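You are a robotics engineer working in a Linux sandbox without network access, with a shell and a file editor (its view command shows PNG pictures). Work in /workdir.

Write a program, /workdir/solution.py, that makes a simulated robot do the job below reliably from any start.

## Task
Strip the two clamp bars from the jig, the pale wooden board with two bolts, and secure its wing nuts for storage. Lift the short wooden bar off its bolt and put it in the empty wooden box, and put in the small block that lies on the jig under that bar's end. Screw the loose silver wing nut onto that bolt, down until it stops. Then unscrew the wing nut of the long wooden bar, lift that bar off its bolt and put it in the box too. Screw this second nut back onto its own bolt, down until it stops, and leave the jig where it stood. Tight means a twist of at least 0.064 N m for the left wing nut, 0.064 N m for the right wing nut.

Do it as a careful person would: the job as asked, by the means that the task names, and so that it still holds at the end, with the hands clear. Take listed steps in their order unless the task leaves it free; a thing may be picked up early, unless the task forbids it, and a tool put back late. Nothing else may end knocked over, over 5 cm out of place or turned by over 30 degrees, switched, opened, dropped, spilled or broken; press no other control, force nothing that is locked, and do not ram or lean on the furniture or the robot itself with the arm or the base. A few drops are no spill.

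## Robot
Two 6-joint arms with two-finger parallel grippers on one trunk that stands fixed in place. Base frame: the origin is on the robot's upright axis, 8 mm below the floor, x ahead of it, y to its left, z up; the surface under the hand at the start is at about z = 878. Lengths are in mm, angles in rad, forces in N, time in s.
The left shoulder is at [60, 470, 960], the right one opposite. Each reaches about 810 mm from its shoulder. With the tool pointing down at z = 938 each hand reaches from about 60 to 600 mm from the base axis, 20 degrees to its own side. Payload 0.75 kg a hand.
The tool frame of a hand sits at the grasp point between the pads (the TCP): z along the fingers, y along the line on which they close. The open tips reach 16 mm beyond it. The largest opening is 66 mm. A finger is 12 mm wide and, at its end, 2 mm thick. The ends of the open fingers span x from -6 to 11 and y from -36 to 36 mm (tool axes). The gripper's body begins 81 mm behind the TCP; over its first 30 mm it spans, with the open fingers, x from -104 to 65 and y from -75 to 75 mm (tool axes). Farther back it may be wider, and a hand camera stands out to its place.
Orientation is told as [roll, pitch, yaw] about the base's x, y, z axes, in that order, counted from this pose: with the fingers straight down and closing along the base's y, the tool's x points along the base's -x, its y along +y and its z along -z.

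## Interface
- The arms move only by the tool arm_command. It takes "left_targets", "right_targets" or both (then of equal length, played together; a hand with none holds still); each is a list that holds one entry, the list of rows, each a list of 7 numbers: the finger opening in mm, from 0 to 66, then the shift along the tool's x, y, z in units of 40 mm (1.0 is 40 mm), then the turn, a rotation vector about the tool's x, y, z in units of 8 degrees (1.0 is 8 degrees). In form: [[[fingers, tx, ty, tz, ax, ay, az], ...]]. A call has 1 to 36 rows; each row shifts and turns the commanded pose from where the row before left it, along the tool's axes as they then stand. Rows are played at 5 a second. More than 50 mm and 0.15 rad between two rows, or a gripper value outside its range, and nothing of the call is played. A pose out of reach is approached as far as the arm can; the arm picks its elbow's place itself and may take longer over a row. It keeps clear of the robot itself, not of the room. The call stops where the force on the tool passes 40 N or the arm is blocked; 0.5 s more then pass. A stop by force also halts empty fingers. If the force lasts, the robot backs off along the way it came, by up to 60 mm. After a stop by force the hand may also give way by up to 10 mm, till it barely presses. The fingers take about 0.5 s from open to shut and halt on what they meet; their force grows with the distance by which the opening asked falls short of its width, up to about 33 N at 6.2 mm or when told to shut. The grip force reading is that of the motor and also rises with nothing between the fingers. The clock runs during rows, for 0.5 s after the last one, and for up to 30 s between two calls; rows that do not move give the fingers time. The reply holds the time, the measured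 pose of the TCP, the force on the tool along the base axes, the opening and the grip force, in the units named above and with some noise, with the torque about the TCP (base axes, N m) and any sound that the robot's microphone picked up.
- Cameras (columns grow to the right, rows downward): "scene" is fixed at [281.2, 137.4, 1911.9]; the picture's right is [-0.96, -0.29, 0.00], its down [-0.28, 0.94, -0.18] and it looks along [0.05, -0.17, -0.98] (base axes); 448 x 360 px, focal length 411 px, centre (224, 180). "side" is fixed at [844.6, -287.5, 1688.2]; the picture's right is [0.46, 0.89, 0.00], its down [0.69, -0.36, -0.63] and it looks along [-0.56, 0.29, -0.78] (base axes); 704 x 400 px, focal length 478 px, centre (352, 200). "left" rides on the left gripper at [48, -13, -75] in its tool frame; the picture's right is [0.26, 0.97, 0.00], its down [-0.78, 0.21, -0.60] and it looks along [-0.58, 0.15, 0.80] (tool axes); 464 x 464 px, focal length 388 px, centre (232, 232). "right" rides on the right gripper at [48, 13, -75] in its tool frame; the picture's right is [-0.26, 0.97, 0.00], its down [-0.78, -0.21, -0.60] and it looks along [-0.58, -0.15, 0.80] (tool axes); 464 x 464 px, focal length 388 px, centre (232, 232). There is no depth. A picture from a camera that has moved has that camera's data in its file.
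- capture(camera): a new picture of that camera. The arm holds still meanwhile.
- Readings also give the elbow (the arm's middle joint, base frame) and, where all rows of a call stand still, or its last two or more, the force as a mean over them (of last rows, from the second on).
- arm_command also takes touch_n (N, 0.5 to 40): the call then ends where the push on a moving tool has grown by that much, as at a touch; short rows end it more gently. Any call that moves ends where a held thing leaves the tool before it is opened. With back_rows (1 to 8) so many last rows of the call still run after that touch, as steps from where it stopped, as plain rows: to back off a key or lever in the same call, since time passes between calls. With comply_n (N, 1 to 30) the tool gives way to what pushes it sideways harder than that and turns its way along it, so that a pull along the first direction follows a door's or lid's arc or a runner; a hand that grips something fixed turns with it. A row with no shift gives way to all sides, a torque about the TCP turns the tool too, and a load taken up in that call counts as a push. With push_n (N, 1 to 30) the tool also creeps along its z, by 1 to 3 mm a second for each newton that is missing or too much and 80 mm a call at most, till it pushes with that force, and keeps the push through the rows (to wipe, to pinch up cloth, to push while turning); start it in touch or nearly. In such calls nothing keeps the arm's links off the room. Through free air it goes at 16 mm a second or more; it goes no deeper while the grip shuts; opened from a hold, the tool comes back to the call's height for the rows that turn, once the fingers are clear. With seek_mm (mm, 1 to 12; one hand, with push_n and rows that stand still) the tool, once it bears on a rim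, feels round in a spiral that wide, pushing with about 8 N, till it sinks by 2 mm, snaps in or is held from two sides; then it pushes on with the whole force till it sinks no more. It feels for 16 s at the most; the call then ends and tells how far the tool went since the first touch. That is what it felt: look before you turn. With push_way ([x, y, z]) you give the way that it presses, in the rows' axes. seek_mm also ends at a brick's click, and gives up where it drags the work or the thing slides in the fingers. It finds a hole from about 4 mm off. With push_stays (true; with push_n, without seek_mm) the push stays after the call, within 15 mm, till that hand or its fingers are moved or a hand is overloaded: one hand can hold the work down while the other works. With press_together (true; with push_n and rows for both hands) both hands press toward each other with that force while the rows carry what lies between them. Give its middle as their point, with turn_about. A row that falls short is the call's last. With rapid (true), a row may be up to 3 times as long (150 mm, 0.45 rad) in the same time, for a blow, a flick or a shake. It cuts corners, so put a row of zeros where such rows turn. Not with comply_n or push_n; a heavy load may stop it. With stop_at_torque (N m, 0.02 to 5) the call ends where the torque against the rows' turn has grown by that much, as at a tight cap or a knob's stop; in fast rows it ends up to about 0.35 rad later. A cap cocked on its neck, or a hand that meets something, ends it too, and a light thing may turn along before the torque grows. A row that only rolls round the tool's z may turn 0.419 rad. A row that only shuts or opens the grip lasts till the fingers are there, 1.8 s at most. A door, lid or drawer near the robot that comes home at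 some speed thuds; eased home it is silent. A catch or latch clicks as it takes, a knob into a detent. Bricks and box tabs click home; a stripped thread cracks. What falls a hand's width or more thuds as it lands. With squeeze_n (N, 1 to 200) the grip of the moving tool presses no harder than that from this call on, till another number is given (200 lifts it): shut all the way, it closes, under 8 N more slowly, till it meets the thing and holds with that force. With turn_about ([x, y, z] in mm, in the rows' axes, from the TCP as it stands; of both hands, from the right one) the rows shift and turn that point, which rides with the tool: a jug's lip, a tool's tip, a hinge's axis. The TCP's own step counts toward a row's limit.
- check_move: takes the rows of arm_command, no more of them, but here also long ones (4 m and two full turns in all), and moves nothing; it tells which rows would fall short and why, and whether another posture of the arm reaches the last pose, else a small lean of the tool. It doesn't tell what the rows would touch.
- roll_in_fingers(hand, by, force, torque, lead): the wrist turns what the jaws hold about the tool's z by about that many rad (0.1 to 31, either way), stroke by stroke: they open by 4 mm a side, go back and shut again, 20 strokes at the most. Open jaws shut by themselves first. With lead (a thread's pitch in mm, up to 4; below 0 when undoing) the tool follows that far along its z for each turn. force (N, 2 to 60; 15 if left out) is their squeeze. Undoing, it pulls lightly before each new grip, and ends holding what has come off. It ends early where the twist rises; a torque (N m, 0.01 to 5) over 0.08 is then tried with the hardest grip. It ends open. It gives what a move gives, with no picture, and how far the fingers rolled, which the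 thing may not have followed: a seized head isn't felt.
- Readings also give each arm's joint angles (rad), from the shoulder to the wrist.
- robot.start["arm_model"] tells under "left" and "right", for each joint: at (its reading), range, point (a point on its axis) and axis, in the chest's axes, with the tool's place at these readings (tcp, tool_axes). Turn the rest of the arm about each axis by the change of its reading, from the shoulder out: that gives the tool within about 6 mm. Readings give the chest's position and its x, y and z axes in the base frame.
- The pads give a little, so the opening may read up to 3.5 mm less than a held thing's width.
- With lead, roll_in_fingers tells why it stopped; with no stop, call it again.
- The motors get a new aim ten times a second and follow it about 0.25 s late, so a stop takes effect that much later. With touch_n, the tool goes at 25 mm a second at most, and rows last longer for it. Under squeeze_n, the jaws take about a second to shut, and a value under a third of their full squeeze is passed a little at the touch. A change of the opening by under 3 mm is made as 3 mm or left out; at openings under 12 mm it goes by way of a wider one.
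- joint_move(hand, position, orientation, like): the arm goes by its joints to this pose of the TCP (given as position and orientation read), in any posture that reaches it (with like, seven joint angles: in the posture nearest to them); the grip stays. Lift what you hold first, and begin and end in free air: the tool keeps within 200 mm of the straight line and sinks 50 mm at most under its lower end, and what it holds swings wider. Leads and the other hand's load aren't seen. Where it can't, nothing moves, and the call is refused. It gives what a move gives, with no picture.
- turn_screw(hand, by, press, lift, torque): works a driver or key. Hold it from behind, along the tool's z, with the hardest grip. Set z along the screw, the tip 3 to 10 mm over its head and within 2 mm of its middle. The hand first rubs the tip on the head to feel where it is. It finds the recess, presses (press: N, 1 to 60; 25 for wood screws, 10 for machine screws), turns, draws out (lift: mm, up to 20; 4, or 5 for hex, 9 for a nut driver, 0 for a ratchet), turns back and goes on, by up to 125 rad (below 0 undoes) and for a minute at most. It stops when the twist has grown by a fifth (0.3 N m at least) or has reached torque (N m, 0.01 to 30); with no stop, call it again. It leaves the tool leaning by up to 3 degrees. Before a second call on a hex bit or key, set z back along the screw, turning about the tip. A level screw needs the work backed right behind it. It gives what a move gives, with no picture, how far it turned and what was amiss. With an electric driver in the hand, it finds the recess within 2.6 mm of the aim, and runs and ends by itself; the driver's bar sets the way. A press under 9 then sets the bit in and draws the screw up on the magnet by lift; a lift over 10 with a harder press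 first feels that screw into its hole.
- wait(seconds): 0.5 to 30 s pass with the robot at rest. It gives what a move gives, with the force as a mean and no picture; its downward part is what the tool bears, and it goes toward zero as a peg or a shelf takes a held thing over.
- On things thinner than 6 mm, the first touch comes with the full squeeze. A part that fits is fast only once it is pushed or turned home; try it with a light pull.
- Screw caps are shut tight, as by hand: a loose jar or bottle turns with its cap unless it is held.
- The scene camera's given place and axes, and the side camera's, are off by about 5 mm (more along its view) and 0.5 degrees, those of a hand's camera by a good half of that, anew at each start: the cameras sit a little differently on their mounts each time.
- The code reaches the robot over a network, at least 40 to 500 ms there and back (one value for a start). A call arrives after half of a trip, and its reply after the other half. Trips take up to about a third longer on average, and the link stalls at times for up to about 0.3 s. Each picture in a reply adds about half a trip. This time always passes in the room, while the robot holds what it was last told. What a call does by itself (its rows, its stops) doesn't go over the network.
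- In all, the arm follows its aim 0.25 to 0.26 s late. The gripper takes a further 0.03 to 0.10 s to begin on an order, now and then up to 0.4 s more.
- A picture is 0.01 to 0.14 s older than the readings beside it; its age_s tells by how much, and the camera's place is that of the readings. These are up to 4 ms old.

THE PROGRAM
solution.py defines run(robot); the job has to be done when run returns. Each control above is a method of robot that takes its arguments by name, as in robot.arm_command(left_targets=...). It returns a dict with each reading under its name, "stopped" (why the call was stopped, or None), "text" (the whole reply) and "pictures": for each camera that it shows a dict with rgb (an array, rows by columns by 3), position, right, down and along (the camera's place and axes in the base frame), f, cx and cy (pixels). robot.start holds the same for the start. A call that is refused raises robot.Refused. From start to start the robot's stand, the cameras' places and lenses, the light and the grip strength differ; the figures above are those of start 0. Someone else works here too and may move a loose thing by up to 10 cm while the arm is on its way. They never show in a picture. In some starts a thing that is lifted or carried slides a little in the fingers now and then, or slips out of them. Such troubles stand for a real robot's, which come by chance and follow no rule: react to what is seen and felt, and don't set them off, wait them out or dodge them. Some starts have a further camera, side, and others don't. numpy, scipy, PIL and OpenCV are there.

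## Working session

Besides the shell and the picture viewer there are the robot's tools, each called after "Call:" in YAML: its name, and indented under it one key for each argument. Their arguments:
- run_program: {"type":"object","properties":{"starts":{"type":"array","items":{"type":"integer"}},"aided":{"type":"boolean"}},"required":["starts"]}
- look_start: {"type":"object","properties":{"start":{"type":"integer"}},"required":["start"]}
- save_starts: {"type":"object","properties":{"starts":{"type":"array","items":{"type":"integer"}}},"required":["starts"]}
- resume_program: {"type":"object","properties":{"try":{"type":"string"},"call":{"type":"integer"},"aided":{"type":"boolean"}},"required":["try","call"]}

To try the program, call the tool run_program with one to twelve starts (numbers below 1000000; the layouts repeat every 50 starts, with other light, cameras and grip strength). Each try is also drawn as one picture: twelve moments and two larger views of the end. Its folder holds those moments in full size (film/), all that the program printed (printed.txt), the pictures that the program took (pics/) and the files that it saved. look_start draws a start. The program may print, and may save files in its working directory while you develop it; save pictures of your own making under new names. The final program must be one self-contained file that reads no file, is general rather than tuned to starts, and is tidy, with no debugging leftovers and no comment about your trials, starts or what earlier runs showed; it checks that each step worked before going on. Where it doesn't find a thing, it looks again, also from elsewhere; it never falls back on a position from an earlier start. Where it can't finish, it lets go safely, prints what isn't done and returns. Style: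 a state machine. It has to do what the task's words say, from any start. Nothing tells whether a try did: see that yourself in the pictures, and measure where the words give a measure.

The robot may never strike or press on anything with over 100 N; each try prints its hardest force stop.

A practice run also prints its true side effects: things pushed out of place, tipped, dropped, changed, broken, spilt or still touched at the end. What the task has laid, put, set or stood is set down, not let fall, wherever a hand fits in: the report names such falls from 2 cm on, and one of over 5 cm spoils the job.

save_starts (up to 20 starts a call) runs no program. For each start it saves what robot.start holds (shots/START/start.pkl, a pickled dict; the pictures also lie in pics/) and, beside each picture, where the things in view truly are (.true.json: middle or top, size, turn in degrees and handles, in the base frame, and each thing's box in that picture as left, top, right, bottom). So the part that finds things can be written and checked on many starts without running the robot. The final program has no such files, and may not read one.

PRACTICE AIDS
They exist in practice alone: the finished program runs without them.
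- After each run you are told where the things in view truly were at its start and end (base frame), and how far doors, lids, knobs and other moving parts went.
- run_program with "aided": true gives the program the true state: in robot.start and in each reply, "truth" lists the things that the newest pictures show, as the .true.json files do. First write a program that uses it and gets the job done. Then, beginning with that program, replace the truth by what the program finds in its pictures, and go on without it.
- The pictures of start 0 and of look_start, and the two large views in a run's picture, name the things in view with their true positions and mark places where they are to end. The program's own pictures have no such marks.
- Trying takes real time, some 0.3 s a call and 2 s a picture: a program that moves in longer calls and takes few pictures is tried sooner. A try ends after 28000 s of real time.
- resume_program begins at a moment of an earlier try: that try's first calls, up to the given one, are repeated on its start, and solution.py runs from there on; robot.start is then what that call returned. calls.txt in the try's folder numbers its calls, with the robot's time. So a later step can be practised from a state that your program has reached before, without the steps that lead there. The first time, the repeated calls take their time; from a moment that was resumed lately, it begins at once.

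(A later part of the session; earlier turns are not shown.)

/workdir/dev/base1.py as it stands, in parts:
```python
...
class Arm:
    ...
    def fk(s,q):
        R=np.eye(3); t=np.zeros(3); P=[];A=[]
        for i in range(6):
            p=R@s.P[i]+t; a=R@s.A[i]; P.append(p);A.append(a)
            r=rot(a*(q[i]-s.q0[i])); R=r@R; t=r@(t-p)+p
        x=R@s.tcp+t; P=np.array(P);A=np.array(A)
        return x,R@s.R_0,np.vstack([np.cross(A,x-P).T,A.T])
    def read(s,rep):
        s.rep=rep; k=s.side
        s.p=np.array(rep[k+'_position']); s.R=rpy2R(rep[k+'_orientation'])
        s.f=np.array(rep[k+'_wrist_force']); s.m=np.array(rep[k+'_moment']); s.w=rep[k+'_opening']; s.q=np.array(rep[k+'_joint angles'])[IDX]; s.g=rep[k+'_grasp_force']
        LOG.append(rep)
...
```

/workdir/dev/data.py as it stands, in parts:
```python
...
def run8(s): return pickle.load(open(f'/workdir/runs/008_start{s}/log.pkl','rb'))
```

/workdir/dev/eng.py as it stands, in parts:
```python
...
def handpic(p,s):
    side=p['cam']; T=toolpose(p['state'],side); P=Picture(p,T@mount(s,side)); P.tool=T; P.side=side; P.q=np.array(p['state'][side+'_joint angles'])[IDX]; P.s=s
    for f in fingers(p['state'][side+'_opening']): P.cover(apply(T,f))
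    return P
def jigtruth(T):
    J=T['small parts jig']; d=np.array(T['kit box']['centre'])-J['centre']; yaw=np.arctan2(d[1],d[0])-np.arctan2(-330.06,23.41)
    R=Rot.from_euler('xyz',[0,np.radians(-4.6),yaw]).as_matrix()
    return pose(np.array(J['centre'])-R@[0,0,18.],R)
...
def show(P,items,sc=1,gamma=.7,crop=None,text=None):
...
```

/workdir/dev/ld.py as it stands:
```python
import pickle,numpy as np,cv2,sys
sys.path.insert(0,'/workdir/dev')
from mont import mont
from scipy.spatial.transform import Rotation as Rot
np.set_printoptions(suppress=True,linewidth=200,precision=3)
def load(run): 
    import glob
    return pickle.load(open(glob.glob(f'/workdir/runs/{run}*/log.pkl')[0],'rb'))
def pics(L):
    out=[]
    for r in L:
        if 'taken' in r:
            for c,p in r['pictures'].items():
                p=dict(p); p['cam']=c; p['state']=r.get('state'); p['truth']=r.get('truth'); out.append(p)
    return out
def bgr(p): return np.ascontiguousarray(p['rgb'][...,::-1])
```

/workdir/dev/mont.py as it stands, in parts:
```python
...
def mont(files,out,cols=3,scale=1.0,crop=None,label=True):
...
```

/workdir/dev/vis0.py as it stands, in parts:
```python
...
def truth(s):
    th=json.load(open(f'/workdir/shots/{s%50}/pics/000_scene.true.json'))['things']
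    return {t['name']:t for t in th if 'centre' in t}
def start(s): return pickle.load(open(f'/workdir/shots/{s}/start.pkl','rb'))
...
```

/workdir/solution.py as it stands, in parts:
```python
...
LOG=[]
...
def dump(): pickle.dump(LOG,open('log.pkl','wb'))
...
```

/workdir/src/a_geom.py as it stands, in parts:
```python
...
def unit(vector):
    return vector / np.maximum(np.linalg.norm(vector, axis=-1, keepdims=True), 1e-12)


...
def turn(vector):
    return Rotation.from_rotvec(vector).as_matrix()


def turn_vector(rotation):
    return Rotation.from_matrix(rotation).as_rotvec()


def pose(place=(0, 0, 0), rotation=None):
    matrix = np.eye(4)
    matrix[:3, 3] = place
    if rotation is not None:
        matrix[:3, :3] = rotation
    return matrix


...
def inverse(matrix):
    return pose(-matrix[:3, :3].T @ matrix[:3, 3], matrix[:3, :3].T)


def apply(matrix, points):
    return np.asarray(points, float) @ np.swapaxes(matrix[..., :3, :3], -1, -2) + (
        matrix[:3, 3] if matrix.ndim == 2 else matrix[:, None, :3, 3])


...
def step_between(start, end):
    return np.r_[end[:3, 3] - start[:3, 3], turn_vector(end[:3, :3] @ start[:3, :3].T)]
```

```bash
cd /workdir/dev; cat > m7.py <<'E'
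from ba import *
from scipy.optimize import least_squares
m,V=pickle.load(open('jigfit.pkl','rb'))
for s in (3,11,26,35):
  for side in('left','right'):
    K=Kin(start(s),side); J=jigtruth(truth(s)); v=[x for x in V if x['s']==s and x['side']==side and x['rms']<.22]
    tt=[J@inverse(x['jig'])@x['tool'] for x in v]
    E=np.array([step_between(x['tool'],t) for x,t in zip(v,tt)])
    if s==11:
        for x,e in zip(v,E): print(x['i'],x['q'].round(2),e[:3].round(1),np.degrees(e[3:]).round(2),np.degrees(x['tool'][:3,:3].T@e[3:]).round(2))
    Js=[K.fk(x['q'])[2] for x in v]
    def model(p):
        return np.array([Jq@p[:6]+np.r_[p[6:9],0,0,0]+np.r_[x['tool'][:3,:3]@p[9:12],x['tool'][:3,:3]@p[12:15]] for x,Jq in zip(v,Js)])
    W=np.array([1,1,1,150,150,150.])
    r=least_squares(lambda p:np.r_[((model(p)-E)*W).ravel(),p/np.r_[[.05]*6,[3]*3,[2]*3,[.02]*3]*.7],np.zeros(15))
    R=model(r.x)-E
    print(s,side,'dq',np.degrees(r.x[:6]).round(1),'base',r.x[6:9].round(1),'tool',r.x[9:12].round(1),np.degrees(r.x[12:]).round(2),'res',R[:,:3].std(0).round(2),np.degrees(R[:,3:].std(0)).round(2))
E
python m7.py
```

```text
3 left dq [-0.7 -0.3 -0.2  2.6  0.1 -2.5] base [ 0.7  2.7 -1.9] tool [-0.3 -0.1  1.1] [0.13 0.08 0.39] res [0.58 0.56 0.72] [0.1  0.15 0.16]
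3 right dq [-1.  -0.6  1.3 -1.1  2.  -0.9] base [-1.7  7.8 -0.5] tool [-0.4  0.1 -0.2] [ 0.05 -0.13 -0.13] res [1.17 0.92 0.75] [0.13 0.32 0.26]
0 [0.95 0.23 1.04 0.   1.89 0.95] [ 7.1 -4.2 -1.6] [ 3.56 -5.5   0.63] [-3.54 -5.5  -0.77]
1 [0.92 0.26 1.12 0.   1.73 0.12] [ 7.1 -4.6 -2. ] [ 4.   -5.48 -0.08] [-6.71 -0.94  0.31]
2 [ 0.93  0.5   0.81  0.    1.84 -0.56] [ 4.5 -6.2 -2.3] [ 4.04 -5.45  0.41] [-5.75  3.59 -0.46]
3 [ 0.94  0.56  0.83  0.    1.74 -0.56] [ 5.  -6.  -3.4] [ 4.06 -5.51 -0.03] [-5.78  3.66  0.05]
4 [ 0.91  0.51  1.14 -0.    1.53 -0.6 ] [ 5.2 -4.3 -2.5] [ 4.28 -5.64 -1.77] [-5.96  3.93  1.53]
5 [ 0.9   0.46  1.15 -0.    1.52 -1.69] [ 5.7 -5.1 -2.3] [ 4.33 -5.51 -2.06] [0.82 6.95 2.09]
6 [ 0.9   0.46  1.16  0.    1.52 -2.7 ] [ 5.6 -5.1 -2.4] [ 4.3  -5.41 -1.8 ] [6.26 2.92 1.83]
8 [0.91 0.46 1.14 0.   1.53 1.61] [ 5.5 -4.9 -1.7] [ 4.15 -5.62 -1.39] [ 0.47 -6.95  1.46]
9 [0.91 0.46 1.14 0.   1.53 2.6 ] [ 5.9 -5.2 -1.6] [ 4.05 -5.67 -1.44] [ 6.13 -3.3   1.5 ]
10 [0.8  0.18 1.41 0.   1.56 2.  ] [ 6.9 -1.8 -0.8] [ 4.47 -5.19 -1.51] [ 3.29 -6.03  1.4 ]
11 [ 1.02  0.67  0.76 -0.    1.54  1.02] [ 3.4 -6.7 -3.2] [ 3.45 -5.79 -0.52] [-3.3  -5.65  1.7 ]
12 [ 1.02  0.7   0.74 -0.    1.54 -0.18] [ 3.6 -6.6 -3.5] [ 3.5  -5.77 -0.38] [-6.49  1.15  1.49]
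13 [ 1.02  0.7   0.74  0.    1.53 -1.39] [ 3.6 -6.3 -3.4] [ 3.53 -5.54 -0.46] [-1.06  6.32  1.5 ]
14 [0.75 0.26 1.51 0.01 1.38 0.74] [ 7.1 -2.1 -0.8] [ 4.6  -4.58 -2.8 ] [-4.67 -4.55  2.73]
11 left dq [ 1.9  1.  -0.9 -6.9 -0.2  0.5] base [-3.2 -6.   1.4] tool [-0.   0.2  0.5] [ 0.09  0.05 -0.09] res [0.41 0.4  0.46] [0.1  0.12 0.14]
19 [1.01 0.41 0.79 0.   1.94 1.  ] [-6.1  2.7  1.9] [ 3.25  1.88 -2.06] [-3.26  1.87  2.07]
20 [ 1.02  0.55  0.73 -0.    1.88  0.23] [-6.3  3.4  2.5] [ 3.26  1.89 -2.17] [-3.64 -0.98  2.15]
21 [ 1.01  0.6   0.72  0.    1.75 -0.5 ] [-5.7  2.8  2.3] [ 3.27  2.12 -2.37] [-2.18 -3.03  2.62]
22 [ 0.99  0.71  0.72 -0.    1.67 -0.52] [-4.5  2.4  0.3] [ 3.17  2.16 -2.95] [-2.26 -2.95  3.1 ]
23 [ 0.99  0.72  0.74 -0.    1.65 -1.61] [-4.9  2.4  3.4] [ 3.34  2.15 -2.68] [ 1.73 -3.49  2.79]
24 [ 0.99  0.72  0.73 -0.    1.66 -2.62] [-4.8  2.3  3.2] [ 3.37  2.13 -2.73] [ 3.9  -0.38  2.83]
25 [0.99 0.72 0.73 0.   1.66 0.58] [-5.1  2.2  3. ] [ 3.57  1.9  -3.03] [-3.94  0.25  3.16]
26 [0.99 0.7  0.74 0.   1.65 1.69] [-4.8  2.3  3.2] [ 3.56  2.1  -3.08] [-1.37  3.76  3.25]
27 [0.99 0.71 0.73 0.   1.66 2.69] [-5.   2.3  3.5] [ 3.41  2.21 -3.06] [2.49 3.03 3.23]
28 [0.93 0.64 0.85 0.   1.65 0.04] [-5.   2.6  3. ] [ 3.58  1.65 -2.93] [-3.53 -1.75  2.92]
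29 [ 1.01  0.65  0.76  0.    1.61 -0.49] [-5.4  2.5  3.7] [ 3.46  2.27 -2.78] [-2.18 -3.12  3.23]
34 [ 1.02  0.24  1.48 -0.    1.44  0.02] [-8.4  2.9  1.6] [ 3.12  2.06 -4.  ] [-3.48 -1.52  3.95]
39 [ 1.02  0.24  1.44 -0.    1.5  -0.48] [-7.8  4.3  3.2] [ 3.3   2.   -3.64] [-2.32 -3.21  3.53]
11 right dq [-1.2 -0.3  0.3  3.5 -1.7  1.9] base [-6.7 -2.3  0.9] tool [-0.   0.1 -0.4] [ 0.   -0.02  0.3 ] res [0.33 0.38 0.88] [0.11 0.08 0.15]
26 left dq [-1.  -0.2 -0.2  2.8  1.4  0.2] base [3.5 1.6 0.2] tool [0.1 0.3 0.7] [ 0.19 -0.14 -0.05] res [0.49 0.82 0.33] [0.21 0.15 0.16]
26 right dq [ 0.5  0.5 -0.4 -2.7  4.3  1.7] base [9.  2.7 1.8] tool [-0.2 -0.1 -1.1] [-0.06 -0.04  0.27] res [0.37 0.31 0.23] [0.06 0.07 0.08]
35 left dq [-1.2 -0.5  0.   4.3 -0.7 -1.2] base [ 0.9  4.6 -2.4] tool [-0.8 -0.2 -0.2] [0.15 0.   0.2 ] res [0.72 1.42 2.01] [0.18 0.36 0.11]
35 right dq [ 0.2  0.4  0.6 -1.8  1.2 -1.6] base [2.3 3.1 4. ] tool [-0.   0.1 -1.5] [-0.1  -0.09 -0.26] res [0.21 0.36 0.47] [0.09 0.08 0.1 ]
```

```bash
cd /workdir; cat dev/lag.py; head -c 1500 runs/007_start18/calls.txt; ls runs/007_start18; python - <<'E'
import pickle
L=pickle.load(open('runs/007_start18/log.pkl','rb'))
print([r for r in L if 'taken' not in r][20]['text'])
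print(list([r for r in L if 'taken' not in r][20].keys()))
E
```

```text
import sys; sys.path.insert(0,'dev')
from ld import *; from kin import *
L=load(sys.argv[1]); side=sys.argv[2]
K=Kin(L[0],side)
C=[r for r in L if 'cmd' in r and r['cmd'][0]==side]
qp=K.q0
for r in C:
    q=np.array(r[side+'_joint angles'])[IDX]; p=np.array(r[side+'_position']); R=rpy2R(r[side+'_orientation'])
    qi=K.ik(p,R,q); qc=K.ik(r['cmd'][1],r['cmd'][2],q)
    print(r['t'],'z',r['cmd'][1][2].round(),'dqc',((qc-qp)*1000).round().astype(int),'lag',((qc-qi)*1000).round().astype(int),'err',(p-r['cmd'][1]).round(1),r[side+'_wrist_force'],r[side+'_moment'][2],r[side+'_opening']); qp=qc
1 1.9 s arm_command
2 4.9 s arm_command
3 5.9 s arm_command
4 6.9 s arm_command
5 7.9 s arm_command
6 9.1 s arm_command
7 10.1 s arm_command
8 10.3 s capture
9 12.4 s arm_command
10 12.7 s capture
11 14.6 s arm_command
12 15.6 s arm_command
13 16.8 s arm_command
14 17.1 s capture
15 21.0 s arm_command
16 21.2 s capture
17 23.1 s arm_command
18 25.2 s arm_command
19 25.5 s capture
20 27.0 s arm_command
21 30.0 s arm_command
22 33.1 s arm_command
23 33.4 s capture
24 35.6 s arm_command
25 37.8 s arm_command
26 38.1 s capture
27 39.6 s arm_command
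28 43.2 s arm_command
29 45.6 s arm_command
30 47.8 s arm_command
31 50.0 s arm_command
32 51.4 s arm_command
33 55.0 s arm_command
34 56.2 s arm_command
35 57.2 s arm_command
36 58.1 s arm_command
37 59.1 s arm_command
38 60.1 s arm_command
39 61.3 s arm_command
40 64.4 s arm_command
41 66.6 s arm_command
42 68.7 s arm_command
43 71.0 s arm_command
44 74.5 s arm_command
45 76.7 s arm_command
46 78.9 s arm_command
47 81.0 s arm_command
48 83.3 s arm_command
49 86.8 s arm_command
50 89.4 s arm_command
51 91.6 s arm_command
52 93.7 s arm_command
53 96.0 s arm_command
54 99.7 s arm_command
55 100.8 s arm_command
56 101.8 s arm_command
57 104.4 s arm_command
58 107.1 s arm_command
59 109.2 s arm_command
60 110.6 s arm_command
61 114.2 s arm_command
62 116.6 s arm_command
63 119.2 s arm_command
64 121.9 s arm_command
65 123.7 s arm_command
66 127.3 s arm_command
67 129.4 s arm_command
68 131.8 s arm_command
69 134.6 s arm_command
70 136.4 scalls.txt
film
film.png
log.pkl
pics
printed.txt
solution.py
t: 35.6
left_position: [373.4, 55.5, 921.4]
left_orientation: [0.082, -0.031, -1.235]
left_wrist_force: [-4.8, 6.3, -2.5]
left_moment: [-0.33, -0.1, -0.02]
left_opening: 17.5
left_grasp_force: 1.4
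left_joint angles: [0.949, 0.581, 0.0, 1.183, -0.073, 1.326, -0.269]
left_elbow: [184.9, 294.9, 1178.0]
right_position: [252.6, -296.3, 1120.8]
right_orientation: [0.002, 0.003, -0.003]
right_wrist_force: [1.2, 1.5, 2.2]
right_moment: [-0.33, 0.24, -0.02]
right_opening: 66.0
right_grasp_force: 0.0
right_joint angles: [0.731, -0.311, 0.0, 1.693, 0.003, 1.763, 0.737]
right_elbow: [34.0, -493.9, 1264.1]
left joints allow a turn about the tool's z of: [2.793, -3.316]
chest position: [-0.1, 0.1, 959.9]
chest axes: [[1.0, 0.0, 0.0], [0.0, 1.0, 0.0], [0.0, 0.0, 1.0]]
['stopped', 'text', 't', 'left_position', 'left_orientation', 'left_wrist_force', 'left_moment', 'left_opening', 'left_grasp_force', 'left_joint angles', 'left_elbow', 'right_position', 'right_orientation', 'right_wrist_force', 'right_moment', 'right_opening', 'right_grasp_force', 'right_joint angles', 'right_elbow', "left joints allow a turn about the tool's z of", 'chest position', 'chest axes', 'truth', 'pictures']
```

```bash
cd /workdir; cat > src/d_arm0.py <<'E'

# ---------------------------------------------------------------- arms

JOINTS = [0, 1, 3, 4, 5, 6]
TOOL_DOWN = np.diag([-1.0, 1.0, -1.0])
ROW_SHIFT, ROW_TURN, ROWS_PER_CALL = 40.0, np.radians(8), 36


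class Chain:
    """The kinematics of one arm."""

    def __init__(self, model, chest):
        self.rest = np.array(model["at"])[JOINTS]
        self.points = np.array(model["point"])[JOINTS] + chest
        self.axes = unit(np.array(model["axis"])[JOINTS])
        self.tool = pose(np.array(model["tcp"]) + chest,
                         Rotation.from_matrix(np.array(model["tool_axes"]).T).as_matrix())
        self.shoulder = self.points[1]

    def forward(self, joints):
        """The tool's pose, and how it moves with each joint."""
        link, points, axes = np.eye(4), [], []
        for point, axis, rotation in zip(self.points, self.axes, turn(self.axes * (joints - self.rest)[:, None])):
            points.append(apply(link, point))
            axes.append(link[:3, :3] @ axis)
            link = link @ pose(point - rotation @ point, rotation)
        tool = link @ self.tool
        return tool, np.vstack([np.cross(axes, tool[:3, 3] - points).T, np.transpose(axes)])

    def solve(self, target, joints):
        """The joint angles near the given ones that bring the tool to the target, or None."""
        for _ in range(40):
            tool, slopes = self.forward(joints)
            change = np.linalg.solve(slopes, step_between(tool, target))
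            joints = joints + change * min(1.0, 0.3 / max(abs(change).max(), 1e-9))
            if abs(change).max() < 1e-6:
                return joints
        return None

E
cat > dev/f1.py <<'E'
import pickle
MODEL=None
def run(robot):
    st=robot.start; LOG=[]
    S=('left','right'); C={k:Chain(st['arm_model'][k],np.array(st['chest position'])) for k in S}
    def rd(rep,k):
        T=pose(rep[k+'_position'],Rotation.from_euler('xyz',rep[k+'_orientation']).as_matrix()@TOOL_DOWN)
        return T,C[k].solve(T,np.array(rep[k+'_joint angles'])[JOINTS])
    aim={k:rd(st,k)[0] for k in S}; qc={k:rd(st,k)[1] for k in S}
    def play(goal,n,tag,still=0):
        rows={}
        for k in S:
            r=[]
            for t in np.arange(1,n+1)/n:
                T=C[k].forward(qc[k]+(goal[k]-qc[k])*t)[0]; D=inverse(aim[k])@T; aim[k]=T
                r.append([66.,*map(float,D[:3,3]/40),*map(float,turn_vector(D[:3,:3])/ROW_TURN)])
            rows[k+'_targets']=[r+[[66.,0,0,0,0,0,0]]*still]; qc[k]=goal[k].copy()
        rep=robot.arm_command(**rows); rec(rep,tag)
    def rec(rep,tag):
        if rep['stopped'] or 'reach' in rep['text']: print(tag,rep['stopped'],rep['text'][:200])
        LOG.append(dict(tag=tag,t=rep['t'],**{k:dict(qc=qc[k].copy(),q=rd(rep,k)[1],raw=np.array(rep[k+'_joint angles'])[JOINTS],f=rep[k+'_wrist_force'],m=rep[k+'_moment']) for k in S}))
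    for r in (420,550):
        g={k:C[k].solve(pose([60+r*.8,s*(470-r*.6+(0 if r<500 else 0)),1010 if r<500 else 1000],TOOL_DOWN),qc[k]) for k,s in zip(S,(1,-1))}
        play(g,14,'go')
        rec(robot.wait(seconds=2),'wait'); rec(robot.wait(seconds=5),'wait')
        d=np.array([2,-6,2,4,4,4])*1e-3
        for sg,n in((1,10),(-1,14),(1,14)):
            for i in range(n): play({k:qc[k]+sg*d for k in S},1,'step')
            rec(robot.wait(seconds=3),'wait')
        for sg in(-1,1,-1,1):
            play({k:qc[k]+sg*d*12 for k in S},2 if sg<0 else 8,'big'); rec(robot.wait(seconds=1),'wait')
        for sg in(-1,1,-1,1): play({k:qc[k]+sg*np.array([0,0,0,0,0,2.]) for k in S},15,'roll')
    pickle.dump(LOG,open('log.pkl','wb'))
E
cat src/a_geom.py src/d_arm0.py dev/f1.py > solution.py
```

```text
(no output)
```

Call:
run_program:
  starts: [3,11]
  aided: true

```text
start 3: the program ran to its end; ended at 175 s after 112 calls; force stops 0; side effects: none; picture: runs/009_start3/film.png
truly, at the start (base frame, mm): short hold-down bar middle [323.0, 41.0, 897.0], turned -31.0 degrees; kit box top [361.0, -155.0, 868.0], turned -90.0 degrees; heel block middle [337.0, 15.0, 886.0], turned -60.0 degrees; small parts jig middle [339.0, 175.0, 897.0], turned -90.0 degrees; long hold-down bar middle [331.0, 143.0, 885.0], turned -36.0 degrees; left wing nut middle [333.0, 140.0, 913.0], turned -90.0 degrees; kit box middle [361.0, -155.0, 893.0], turned -90.0 degrees; right wing nut middle [231.0, -55.0, 871.0], turned -90.0 degrees; pine offcut middle [505.0, -226.0, 870.0], turned -125.0 degrees; pine offcut middle [511.0, -271.0, 870.0], turned -9.0 degrees; pine offcut middle [502.0, -316.0, 870.0], turned -133.0 degrees
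truly, at the end (base frame, mm): short hold-down bar middle [323.0, 41.0, 897.0], turned -31.0 degrees; kit box top [361.0, -155.0, 868.0], turned -90.0 degrees; heel block middle [337.0, 15.0, 886.0], turned -60.0 degrees; small parts jig middle [339.0, 175.0, 897.0], turned -90.0 degrees; long hold-down bar middle [331.0, 143.0, 885.0], turned -36.0 degrees; pine offcut middle [505.0, -226.0, 870.0], turned -125.0 degrees; kit box middle [361.0, -155.0, 893.0], turned -90.0 degrees; left wing nut middle [333.0, 140.0, 913.0], turned -90.0 degrees; pine offcut middle [511.0, -271.0, 870.0], turned -9.0 degrees; pine offcut middle [502.0, -316.0, 870.0], turned -133.0 degrees; table insert middle [662.0, 24.0, 858.0], turned -90.0 degrees; right wing nut middle [231.0, -55.0, 871.0], turned -90.0 degrees; shortest gable log middle [761.0, 24.0, 873.0], turned -90.0 degrees; heel block middle [781.0, -226.0, 870.0], turned -90.0 degrees; short gable log middle [796.0, 32.0, 870.0], turned -90.0 degrees; sanding block middle [510.0, -496.0, 878.0], turned -82.0 degrees

start 11: the program ran to its end; ended at 168 s after 112 calls; force stops 0; side effects: none; picture: runs/009_start11/film.png
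truly, at the start (base frame, mm): short hold-down bar middle [366.0, -13.0, 897.0], turned -29.0 degrees; kit box top [411.0, -208.0, 868.0], turned -88.0 degrees; heel block middle [381.0, -39.0, 886.0], turned -58.0 degrees; small parts jig middle [378.0, 121.0, 898.0], turned -88.0 degrees; long hold-down bar middle [371.0, 89.0, 885.0], turned -34.0 degrees; left wing nut middle [373.0, 86.0, 914.0], turned -88.0 degrees; right wing nut middle [278.0, -112.0, 871.0], turned -88.0 degrees; kit box middle [411.0, -208.0, 893.0], turned -88.0 degrees; pine offcut middle [558.0, -274.0, 870.0], turned -123.0 degrees; pine offcut middle [565.0, -318.0, 870.0], turned -7.0 degrees; pine offcut middle [558.0, -364.0, 870.0], turned -132.0 degrees
truly, at the end (base frame, mm): short hold-down bar middle [366.0, -13.0, 897.0], turned -29.0 degrees; kit box top [411.0, -208.0, 868.0], turned -88.0 degrees; heel block middle [381.0, -39.0, 886.0], turned -58.0 degrees; small parts jig middle [378.0, 121.0, 898.0], turned -88.0 degrees; long hold-down bar middle [371.0, 89.0, 885.0], turned -34.0 degrees; left wing nut middle [373.0, 86.0, 914.0], turned -88.0 degrees; kit box middle [411.0, -208.0, 893.0], turned -88.0 degrees; pine offcut middle [558.0, -274.0, 870.0], turned -123.0 degrees; right wing nut middle [278.0, -112.0, 871.0], turned -88.0 degrees; pine offcut middle [565.0, -318.0, 870.0], turned -7.0 degrees; pine offcut middle [558.0, -364.0, 870.0], turned -132.0 degrees; table insert middle [706.0, -19.0, 858.0], turned -88.0 degrees; shortest gable log middle [805.0, -16.0, 873.0], turned -88.0 degrees; heel block middle [833.0, -265.0, 870.0], turned -88.0 degrees; pencil middle [794.0, 334.0, 867.0], turned -88.0 degrees; short gable log middle [840.0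, -6.0, 870.0], turned -88.0 degrees
```

```bash
cd /workdir; python -c "import matplotlib; print(matplotlib.__version__)"; cat > /tmp/v.py <<'E'
import pickle,numpy as np,cv2
np.set_printoptions(suppress=True,linewidth=200,precision=1)
im=np.full((800,1500,3),255,np.uint8)
for a,(s,k) in enumerate([(3,'left'),(3,'right'),(11,'left'),(11,'right')]):
    L=pickle.load(open(f'runs/009_start{s}/log.pkl','rb')); h=len(L)//2
    for half,col in((L[:h],(255,0,0)),(L[h:],(0,0,255))):
        S=[x for x in half if x['tag']!='roll']; qc=np.array([x[k]['qc'] for x in S]); q=np.array([x[k]['q'] for x in S])
        for j in range(6):
            X=(qc[:,j]-qc[0,j])*1e3; Y=(qc[:,j]-q[:,j])*1e3; sc=1.5 if j==1 else 4 if j in(0,2) else 2
            o=np.array([125+250*j,100+200*a]); cv2.line(im,tuple(o-[110,0]),tuple(o+[110,0]),(200,200,200))
            for y in range(-40,41,10): cv2.line(im,(o[0]-3,int(o[1]-y*sc)),(o[0]+3,int(o[1]-y*sc)),(0,0,0)) if abs(y*sc)<95 else 0
            P=(np.c_[X*sc,-Y*sc]+o).astype(np.int32); cv2.polylines(im,[P[:-8]],False,col,1,cv2.LINE_AA)
            for p in P[-8:]: cv2.circle(im,tuple(map(int,p)),2,(0,150,0),-1)
    if a in(0,3):
        for x in L[h:h+3]+L[-12:]: print(x['tag'],(x[k]['qc']-x[k]['q'])*1e3,x[k]['f'],x[k]['m'])
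cv2.imwrite('/tmp/a.png',im)
E
python /tmp/v.py
```

```text
go [ -1.6  14.1 -19.5  -8.7   9.2  -1.9] [-25.1, 19.4, -10.5] [-0.3, -0.22, 0.05]
wait [ -2.   14.6 -19.7  -7.5  10.6  -1.9] [-24.9, 19.3, -10.1] [-0.34, -0.27, 0.05]
wait [ -2.   14.6 -19.7  -7.5  10.6  -1.9] [-24.9, 18.0, -10.2] [-0.33, -0.26, 0.02]
big [  2.6  -2.   20.   -9.2 -19.6  -4.7] [-11.1, 8.3, -2.1] [0.23, 0.41, 0.05]
wait [  2.4  -5.3  25.1  -7.6 -22.7  -4.5] [-11.6, 7.7, -1.5] [0.19, 0.39, 0.0]
big [  3.8 -55.3  34.    0.  -14.8  -0.5] [13.4, -8.9, -0.7] [-0.11, -0.23, 0.04]
wait [  3.5 -58.   42.   -0.  -20.1  -1. ] [14.5, -11.4, -0.4] [-0.15, -0.3, 0.0]
big [ -2.  -25.1  57.8  -9.2 -39.2  -6.4] [-13.9, 9.4, -2.6] [0.15, 0.4, 0.01]
wait [ -1.9 -26.3  60.1  -8.  -38.8  -7.9] [-10.0, 6.3, -0.6] [0.17, 0.42, 0.01]
big [  2.  -51.5  29.    2.2 -11.4   3.4] [15.2, -11.3, 0.0] [-0.17, -0.4, 0.01]
wait [  2.  -51.5  29.    2.2 -11.4   3.4] [15.2, -12.3, 0.3] [-0.2, -0.38, 0.0]
roll [  1.9 -42.3  51.7  -4.4 -31.8  -9. ] [-3.6, 2.3, -4.6] [-0.18, -0.04, 0.0]
roll [  2.7 -39.3  40.5  -2.5 -22.7   1.7] [20.2, -15.7, 8.6] [0.14, 0.37, -0.07]
roll [  2.3 -37.8  31.1  -5.9 -18.4  -7.3] [-9.2, 6.4, -9.4] [-0.26, -0.21, 0.03]
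roll [  1.9 -38.1  30.7  -4.9 -18.6   0.4] [-9.2, 7.3, -9.7] [-0.18, -0.38, 0.05]
go [  1.   -8.2  28.8 -12.9 -13.7  -6.7] [-21.1, -15.8, -9.8] [0.29, -0.26, -0.02]
wait [  0.5  -9.3  28.1 -11.2 -13.1  -6.7] [-20.3, -14.7, -8.2] [0.31, -0.26, -0.02]
wait [  0.5  -9.3  28.1 -11.2 -13.1  -6.7] [-18.9, -14.4, -6.8] [0.34, -0.27, -0.05]
big [  3.2  -5.2  19.9  -7.3 -18.9   3.4] [-19.1, -14.1, -5.3] [-0.16, 0.36, 0.0]
wait [  3.4  -8.4  25.2  -6.7 -20.2   3.7] [-9.4, -7.3, -1.0] [-0.18, 0.36, 0.0]
big [  2.7 -36.   12.3  -3.5  -5.9   4.3] [27.9, 21.1, 9.4] [-0.31, 0.24, 0.04]
wait [  3.3 -35.6  11.4  -6.4  -5.8   4. ] [26.5, 20.3, 9.2] [-0.3, 0.24, 0.01]
big [ -2.2  -6.7  27.6  -7.6 -23.7  -5. ] [-16.9, -11.3, -4.6] [-0.16, 0.39, 0.0]
wait [ -1.7  -7.9  28.8  -7.6 -23.7  -4.6] [-17.5, -13.6, -4.7] [-0.16, 0.4, 0.0]
big [  4.6 -55.3  39.5  -5.3 -18.9   3.3] [8.5, 7.1, -2.8] [0.16, -0.35, 0.03]
wait [  4.9 -52.   33.2  -6.9 -14.7   3.2] [9.1, 8.0, -2.7] [0.18, -0.37, 0.02]
roll [  2.7 -50.   65.2  -7.9 -35.   -3.5] [-10.8, -8.0, -8.7] [0.24, -0.22, -0.03]
roll [  1.7 -48.3  41.   -6.  -20.7  10.8] [7.0, 5.9, -1.2] [0.26, -0.2, 0.07]
roll [  1.7 -46.6  42.9  -4.8 -24.7  -9.9] [15.5, 10.8, 4.3] [-0.07, 0.25, 0.01]
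roll [  1.8 -40.8  32.   -4.2 -15.4   7.7] [24.0, 17.5, 8.7] [-0.17, 0.36, 0.07]Traceback (most recent call last):
  File "<string>", line 1, in <module>
    import matplotlib; print(matplotlib.__version__)
    ^^^^^^^^^^^^^^^^^
ModuleNotFoundError: No module named 'matplotlib'
```

View /tmp/a.png

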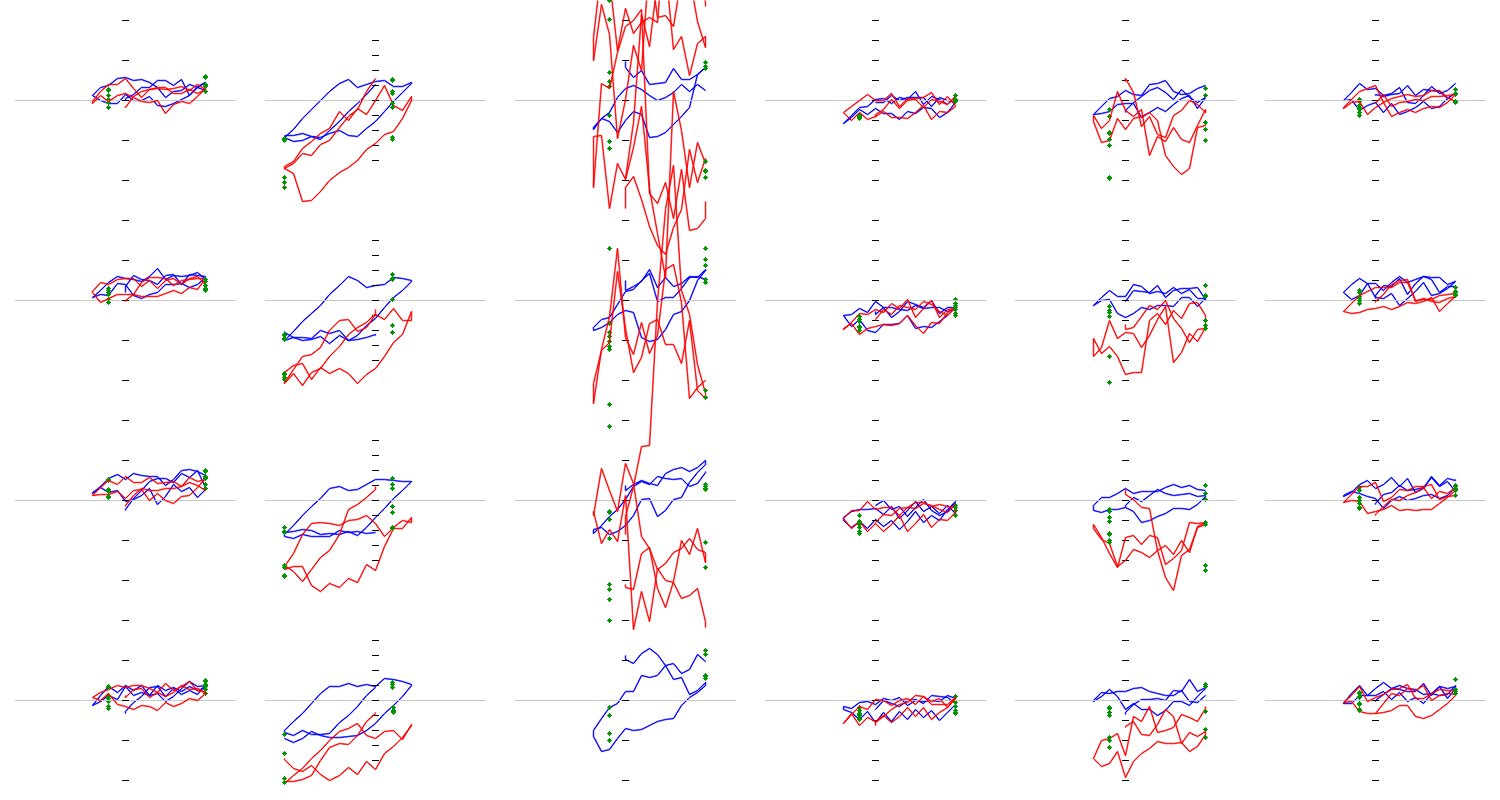

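```bash
cd /workdir; cat > /tmp/v.py <<'E'
exec(open('src/a_geom.py').read()); exec(open('src/d_arm0.py').read())
import pickle
np.set_printoptions(suppress=True,linewidth=200,precision=1)
st=pickle.load(open('shots/3/start.pkl','rb')); k='right'; C=Chain(st['arm_model'][k],np.array(st['chest position']))
L=pickle.load(open(f'runs/009_start3/log.pkl','rb')); h=len(L)//2
def D(q): return np.linalg.norm(apply(C.forward(q)[0],[0,0,-200])-C.shoulder)
for x in L[:20]+L[h-4:h+20]:
    y=x[k]; e=step_between(C.forward(y['qc'])[0],C.forward(y['q'])[0])
    print(x['tag'],x['t'],round(y['q'][2],3),round(y['raw'][2],3),(y['qc']-y['q'])*1e3,'e',e[:3],e[3:]*1e3,'D',round(D(y['qc']),1),round(D(y['q'])-D(y['qc']),1),y['f'])
E
python /tmp/v.py
```

```text
go 3.5 1.455 1.456 [  1.9 -23.4   4.8  -5.8  -0.9   0.6] e [ 1.4  1.5 -8.4] [-7.  19.  -1.9] D 488.9 0.9 [16.1, 12.5, 3.0]
wait 6.2 1.458 1.459 [  3.3 -22.9   2.5  -7.   -0.6   2.2] e [ 1.2  0.9 -8.9] [-7.  21.  -1.9] D 488.9 0.4 [14.8, 11.6, 3.2]
wait 11.8 1.458 1.459 [  3.3 -22.9   2.5  -7.   -0.6   2.2] e [ 1.2  0.9 -8.9] [-7.  21.  -1.9] D 488.9 0.4 [15.5, 12.3, 4.0]
step 12.7 1.459 1.459 [  6.2 -24.8   3.4  -3.6   4.6   7. ] e [ 3.4  0.2 -9.4] [-7.1 15.6  0.5] D 488.6 0.6 [12.1, 8.6, -0.7]
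step 13.7 1.46 1.459 [  5.2 -26.    4.5  -8.9   4.1   7. ] e [ 2.8  1.6 -9.5] [-3.2 19.2  0.8] D 488.2 0.8 [10.7, 7.8, -2.0]
step 14.6 1.458 1.461 [  4.9 -26.7   7.7  -5.9   3.6  10.7] e [ 3.6  1.6 -8.8] [-4.4 15.7  5.1] D 487.8 1.4 [15.5, 9.4, 1.2]
step 15.5 1.465 1.466 [  3.9 -23.7   3.1  -0.9   7.1   2.5] e [ 3.6  0.9 -8.9] [-7.5 11.3 -1.6] D 487.5 0.6 [13.0, 9.7, 0.2]
step 16.4 1.464 1.466 [  6.1 -28.8   5.7  -2.2   1.    8.2] e [  3.7   0.2 -10.2] [-11.5  18.8   1.8] D 487.1 1.0 [10.0, 7.8, -2.7]
step 17.3 1.469 1.47 [  6.4 -24.4   3.4  -3.9   4.6  11.8] e [ 3.6  0.4 -9. ] [-6.6 15.3  4.9] D 486.8 0.6 [15.3, 11.3, 2.2]
step 18.2 1.47 1.471 [  3.8 -26.4   4.2  -0.    5.9  11.1] e [ 3.9  1.  -9.6] [-9.7 12.7  7.1] D 486.4 0.8 [13.5, 10.2, -0.1]
step 19.1 1.47 1.471 [  6.3 -26.7   5.8  -6.9   5.6  11.2] e [ 4.   1.5 -9.2] [-3.6 16.1  4.1] D 486.0 1.0 [15.6, 11.2, 1.6]
step 20.0 1.472 1.473 [  6.2 -25.1   5.6  -3.9   6.5   8. ] e [ 4.4  1.2 -8.6] [-4.7 12.5  1.2] D 485.7 1.0 [14.4, 10.5, 0.9]
step 20.9 1.472 1.473 [  5.8 -27.2   7.7  -3.6   0.5   9.5] e [ 3.9  0.9 -8.7] [-8.6 16.9  3.4] D 485.3 1.4 [12.3, 8.3, 0.0]
wait 24.5 1.473 1.473 [  5.6 -26.9   7.4  -3.6   0.6   9.3] e [ 3.8  0.9 -8.7] [-8.6 16.9  3.4] D 485.3 1.3 [11.8, 9.2, -0.7]
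step 25.4 1.473 1.473 [  3.8 -20.8   4.8  -7.6  -3.    5.5] e [ 1.5  1.1 -7. ] [-5.5 19.5  1.3] D 485.7 0.9 [8.7, 7.5, -0.1]
step 26.3 1.476 1.477 [  3.2 -14.3  -0.2 -10.8   1.1   3.1] e [ 0.4  1.3 -5.8] [ 0.4 17.  -1. ] D 486.0 -0.0 [14.1, 10.2, 4.8]
step 27.3 1.477 1.477 [  4.1  -8.7  -2.9 -13.6   1.1   2. ] e [-0.5  0.9 -4.3] [ 4.5 16.5 -3.2] D 486.4 -0.5 [10.1, 9.3, 3.4]
step 28.2 1.476 1.477 [  3.9  -3.6  -3.6 -13.3  -3.3   8.6] e [-1.6  0.1 -2.4] [ 4.4 16.1  3.6] D 486.8 -0.6 [1.6, 0.8, 0.2]
step 29.1 1.477 1.478 [  3.8   3.6  -7.3 -14.2  -2.7   4.3] e [-2.7 -0.4 -0.6] [ 7.5 13.6 -0.6] D 487.1 -1.3 [-4.0, -1.7, -2.1]
step 30.0 1.478 1.478 [ 1.8  9.9 -9.9 -7.9 -3.   0.7] e [-3.2 -1.4  1.2] [ 4.5  7.2 -1.7] D 487.5 -1.8 [-5.7, -3.5, -1.7]
roll 74.6 1.479 1.48 [  3.4 -21.3   1.1  -7.1   2.3  -2.4] e [ 1.7  1.3 -8.2] [-5.4 18.5 -6.5] D 485.4 0.2 [6.9, 6.3, -0.4]
roll 78.3 1.478 1.478 [  3.3 -21.6   1.9  -5.6  -0.3  10.1] e [ 1.6  0.9 -8.1] [-7.5 18.9  6.4] D 485.3 0.4 [14.1, 9.4, 3.9]
roll 82.1 1.479 1.48 [  3.3 -21.1   0.8  -7.1   2.3  -0.6] e [ 1.6  1.3 -8.2] [-5.5 18.5 -4.5] D 485.4 0.2 [12.3, 11.3, 2.6]
roll 85.8 1.478 1.478 [  4.  -21.6   2.3  -6.7  -3.6   9.8] e [ 1.2  0.5 -8. ] [-8.5 21.9  5.4] D 485.3 0.4 [1.7, 0.3, -5.1]
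go 89.3 0.446 0.452 [ -0.4  -6.   22.9  -9.6 -12.5  -1.1] e [-0.9  1.9  3.3] [10.  2.  2.] D 600.2 0.9 [-22.2, -16.5, -8.8]
wait 92.0 0.441 0.449 [ -0.2  -9.1  28.1  -9.6 -14.6  -1. ] e [-0.6  2.   3.1] [10.  2.  2.] D 600.2 1.1 [-13.2, -9.3, -3.4]
wait 97.7 0.441 0.449 [ -0.2  -9.1  28.1  -9.6 -14.6  -1. ] e [-0.6  2.   3.1] [10.  2.  2.] D 600.2 1.1 [-14.1, -9.7, -4.2]
step 98.5 0.44 0.447 [  1.4 -15.   30.9  -4.6 -13.5   2.9] e [1.1 1.  0.7] [4.9 0.7 2.9] D 600.2 1.2 [-15.6, -9.9, -6.3]
step 99.5 0.448 0.45 [  4.4 -18.6  25.2  -7.4  -8.    8. ] e [ 2.3  0.5 -2.9] [4.9 5.4 5.7] D 600.1 1.0 [11.6, 7.5, 5.9]
step 100.5 0.457 0.456 [  5.7 -22.8  18.5  -2.6  -2.7   9.6] e [ 3.7 -0.5 -7.2] [-2.1  7.   4.6] D 600.0 0.8 [4.8, 3.6, 0.4]
step 101.4 0.464 0.468 [  5.6 -31.2  13.7  -3.9  -4.5  10. ] e [  3.1  -0.6 -13.1] [-10.1  19.6   5.6] D 599.9 0.6 [24.2, 16.5, 7.9]
step 102.3 0.468 0.475 [  5.3 -38.   11.3  -4.6  -0.5  -0.5] e [  3.6   0.2 -17.5] [-12.9  24.3  -4.6] D 599.8 0.5 [25.8, 19.3, 5.2]
step 103.2 0.463 0.473 [  3.6 -46.   18.2  -1.   -9.4   0.6] e [  3.    0.  -19.8] [-21.9  30.   -2.5] D 599.7 0.8 [5.7, 4.6, -4.6]
step 104.1 0.461 0.464 [  4.9 -48.2  22.6  -2.1 -14.1  -0.9] e [  3.1  -0.5 -19.7] [-22.7  32.6  -4.7] D 599.7 0.9 [-0.6, -0.4, -8.0]
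step 105.1 0.448 0.456 [  5.1 -56.9  37.6  -5.7 -21.1  -1.3] e [  3.4   0.4 -20.1] [-20.6  35.2  -4.1] D 599.6 1.5 [6.1, 4.3, -4.8]
step 106.1 0.458 0.464 [  5.5 -49.3  29.5  -7.6 -14.8   1. ] e [  3.4   0.7 -18.1] [-15.5  31.7  -1.7] D 599.5 1.2 [10.7, 8.5, -1.3]
step 107.0 0.454 0.466 [  5.3 -55.7  35.5  -3.8 -14.2   1.7] e [  4.7   0.9 -19.9] [-18.4  29.3  -2. ] D 599.4 1.5 [13.4, 9.5, -0.7]
wait 110.7 0.455 0.466 [  5.5 -55.   34.   -3.8 -13.6   1.8] e [  4.7   0.8 -19.9] [-18.4  29.3  -2. ] D 599.4 1.4 [13.7, 8.5, -0.7]
step 111.6 0.448 0.454 [  2.6 -46.5  39.3  -6.4 -20.8  -2. ] e [  2.4   1.6 -13.8] [-12.6  25.7  -1.8] D 599.5 1.6 [-6.4, -4.0, -9.2]
step 112.5 0.457 0.457 [  3.1 -37.9  28.1 -11.9 -17.   -5.6] e [  1.1   1.5 -12.4] [-7.6 28.1 -4.6] D 599.6 1.2 [22.8, 17.2, 7.8]
step 113.5 0.441 0.45 [  1.7 -36.4  42.4 -11.4 -26.2   1. ] e [ 0.4  1.8 -7.6] [-3.9 22.5  3.6] D 599.7 1.7 [-4.7, -2.6, -3.1]
step 114.5 0.429 0.44 [  2.5 -31.5  52.  -16.7 -31.   -0.9] e [-0.1  2.1 -2.2] [ 6.  17.8  2.7] D 599.7 2.0 [-14.0, -9.4, -6.5]
step 115.4 0.474 0.475 [  1.6 -20.2   5.7 -12.7  -3.   -1.9] e [-0.1  1.9 -9.3] [-1.  21.3  0.2] D 599.8 0.2 [13.9, 11.0, 5.7]
step 116.4 0.461 0.459 [  0.8 -13.5  16.6  -7.7  -9.6  -1.3] e [-0.1  1.2 -2.6] [1.9 9.6 0.4] D 599.9 0.7 [-17.5, -11.4, -8.6]
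```

```bash
cd /workdir/dev; cat > /tmp/v.py <<'E'
import sys; sys.path.insert(0,'/workdir/dev')
from ba import *
m,V=pickle.load(open('jigfit.pkl','rb'))
ims=[]
for s,idx in((3,(4,6,7,8,9)),(26,(4,5,7,8,9)),(35,(4,6,7,9,13))):
    PP=pics(run8(s))
    for x in V:
        if x['s']==s and x['i'] in idx:
            P=handpic(PP[x['i']],s); ims.append(show(P,[],4,.8,(apply(x['jig'],[-4.58,-34.75,36]),42)))
mont(ims,'/tmp/a.png',5,1)
E
python /tmp/v.py
```

```text
(no output)
```

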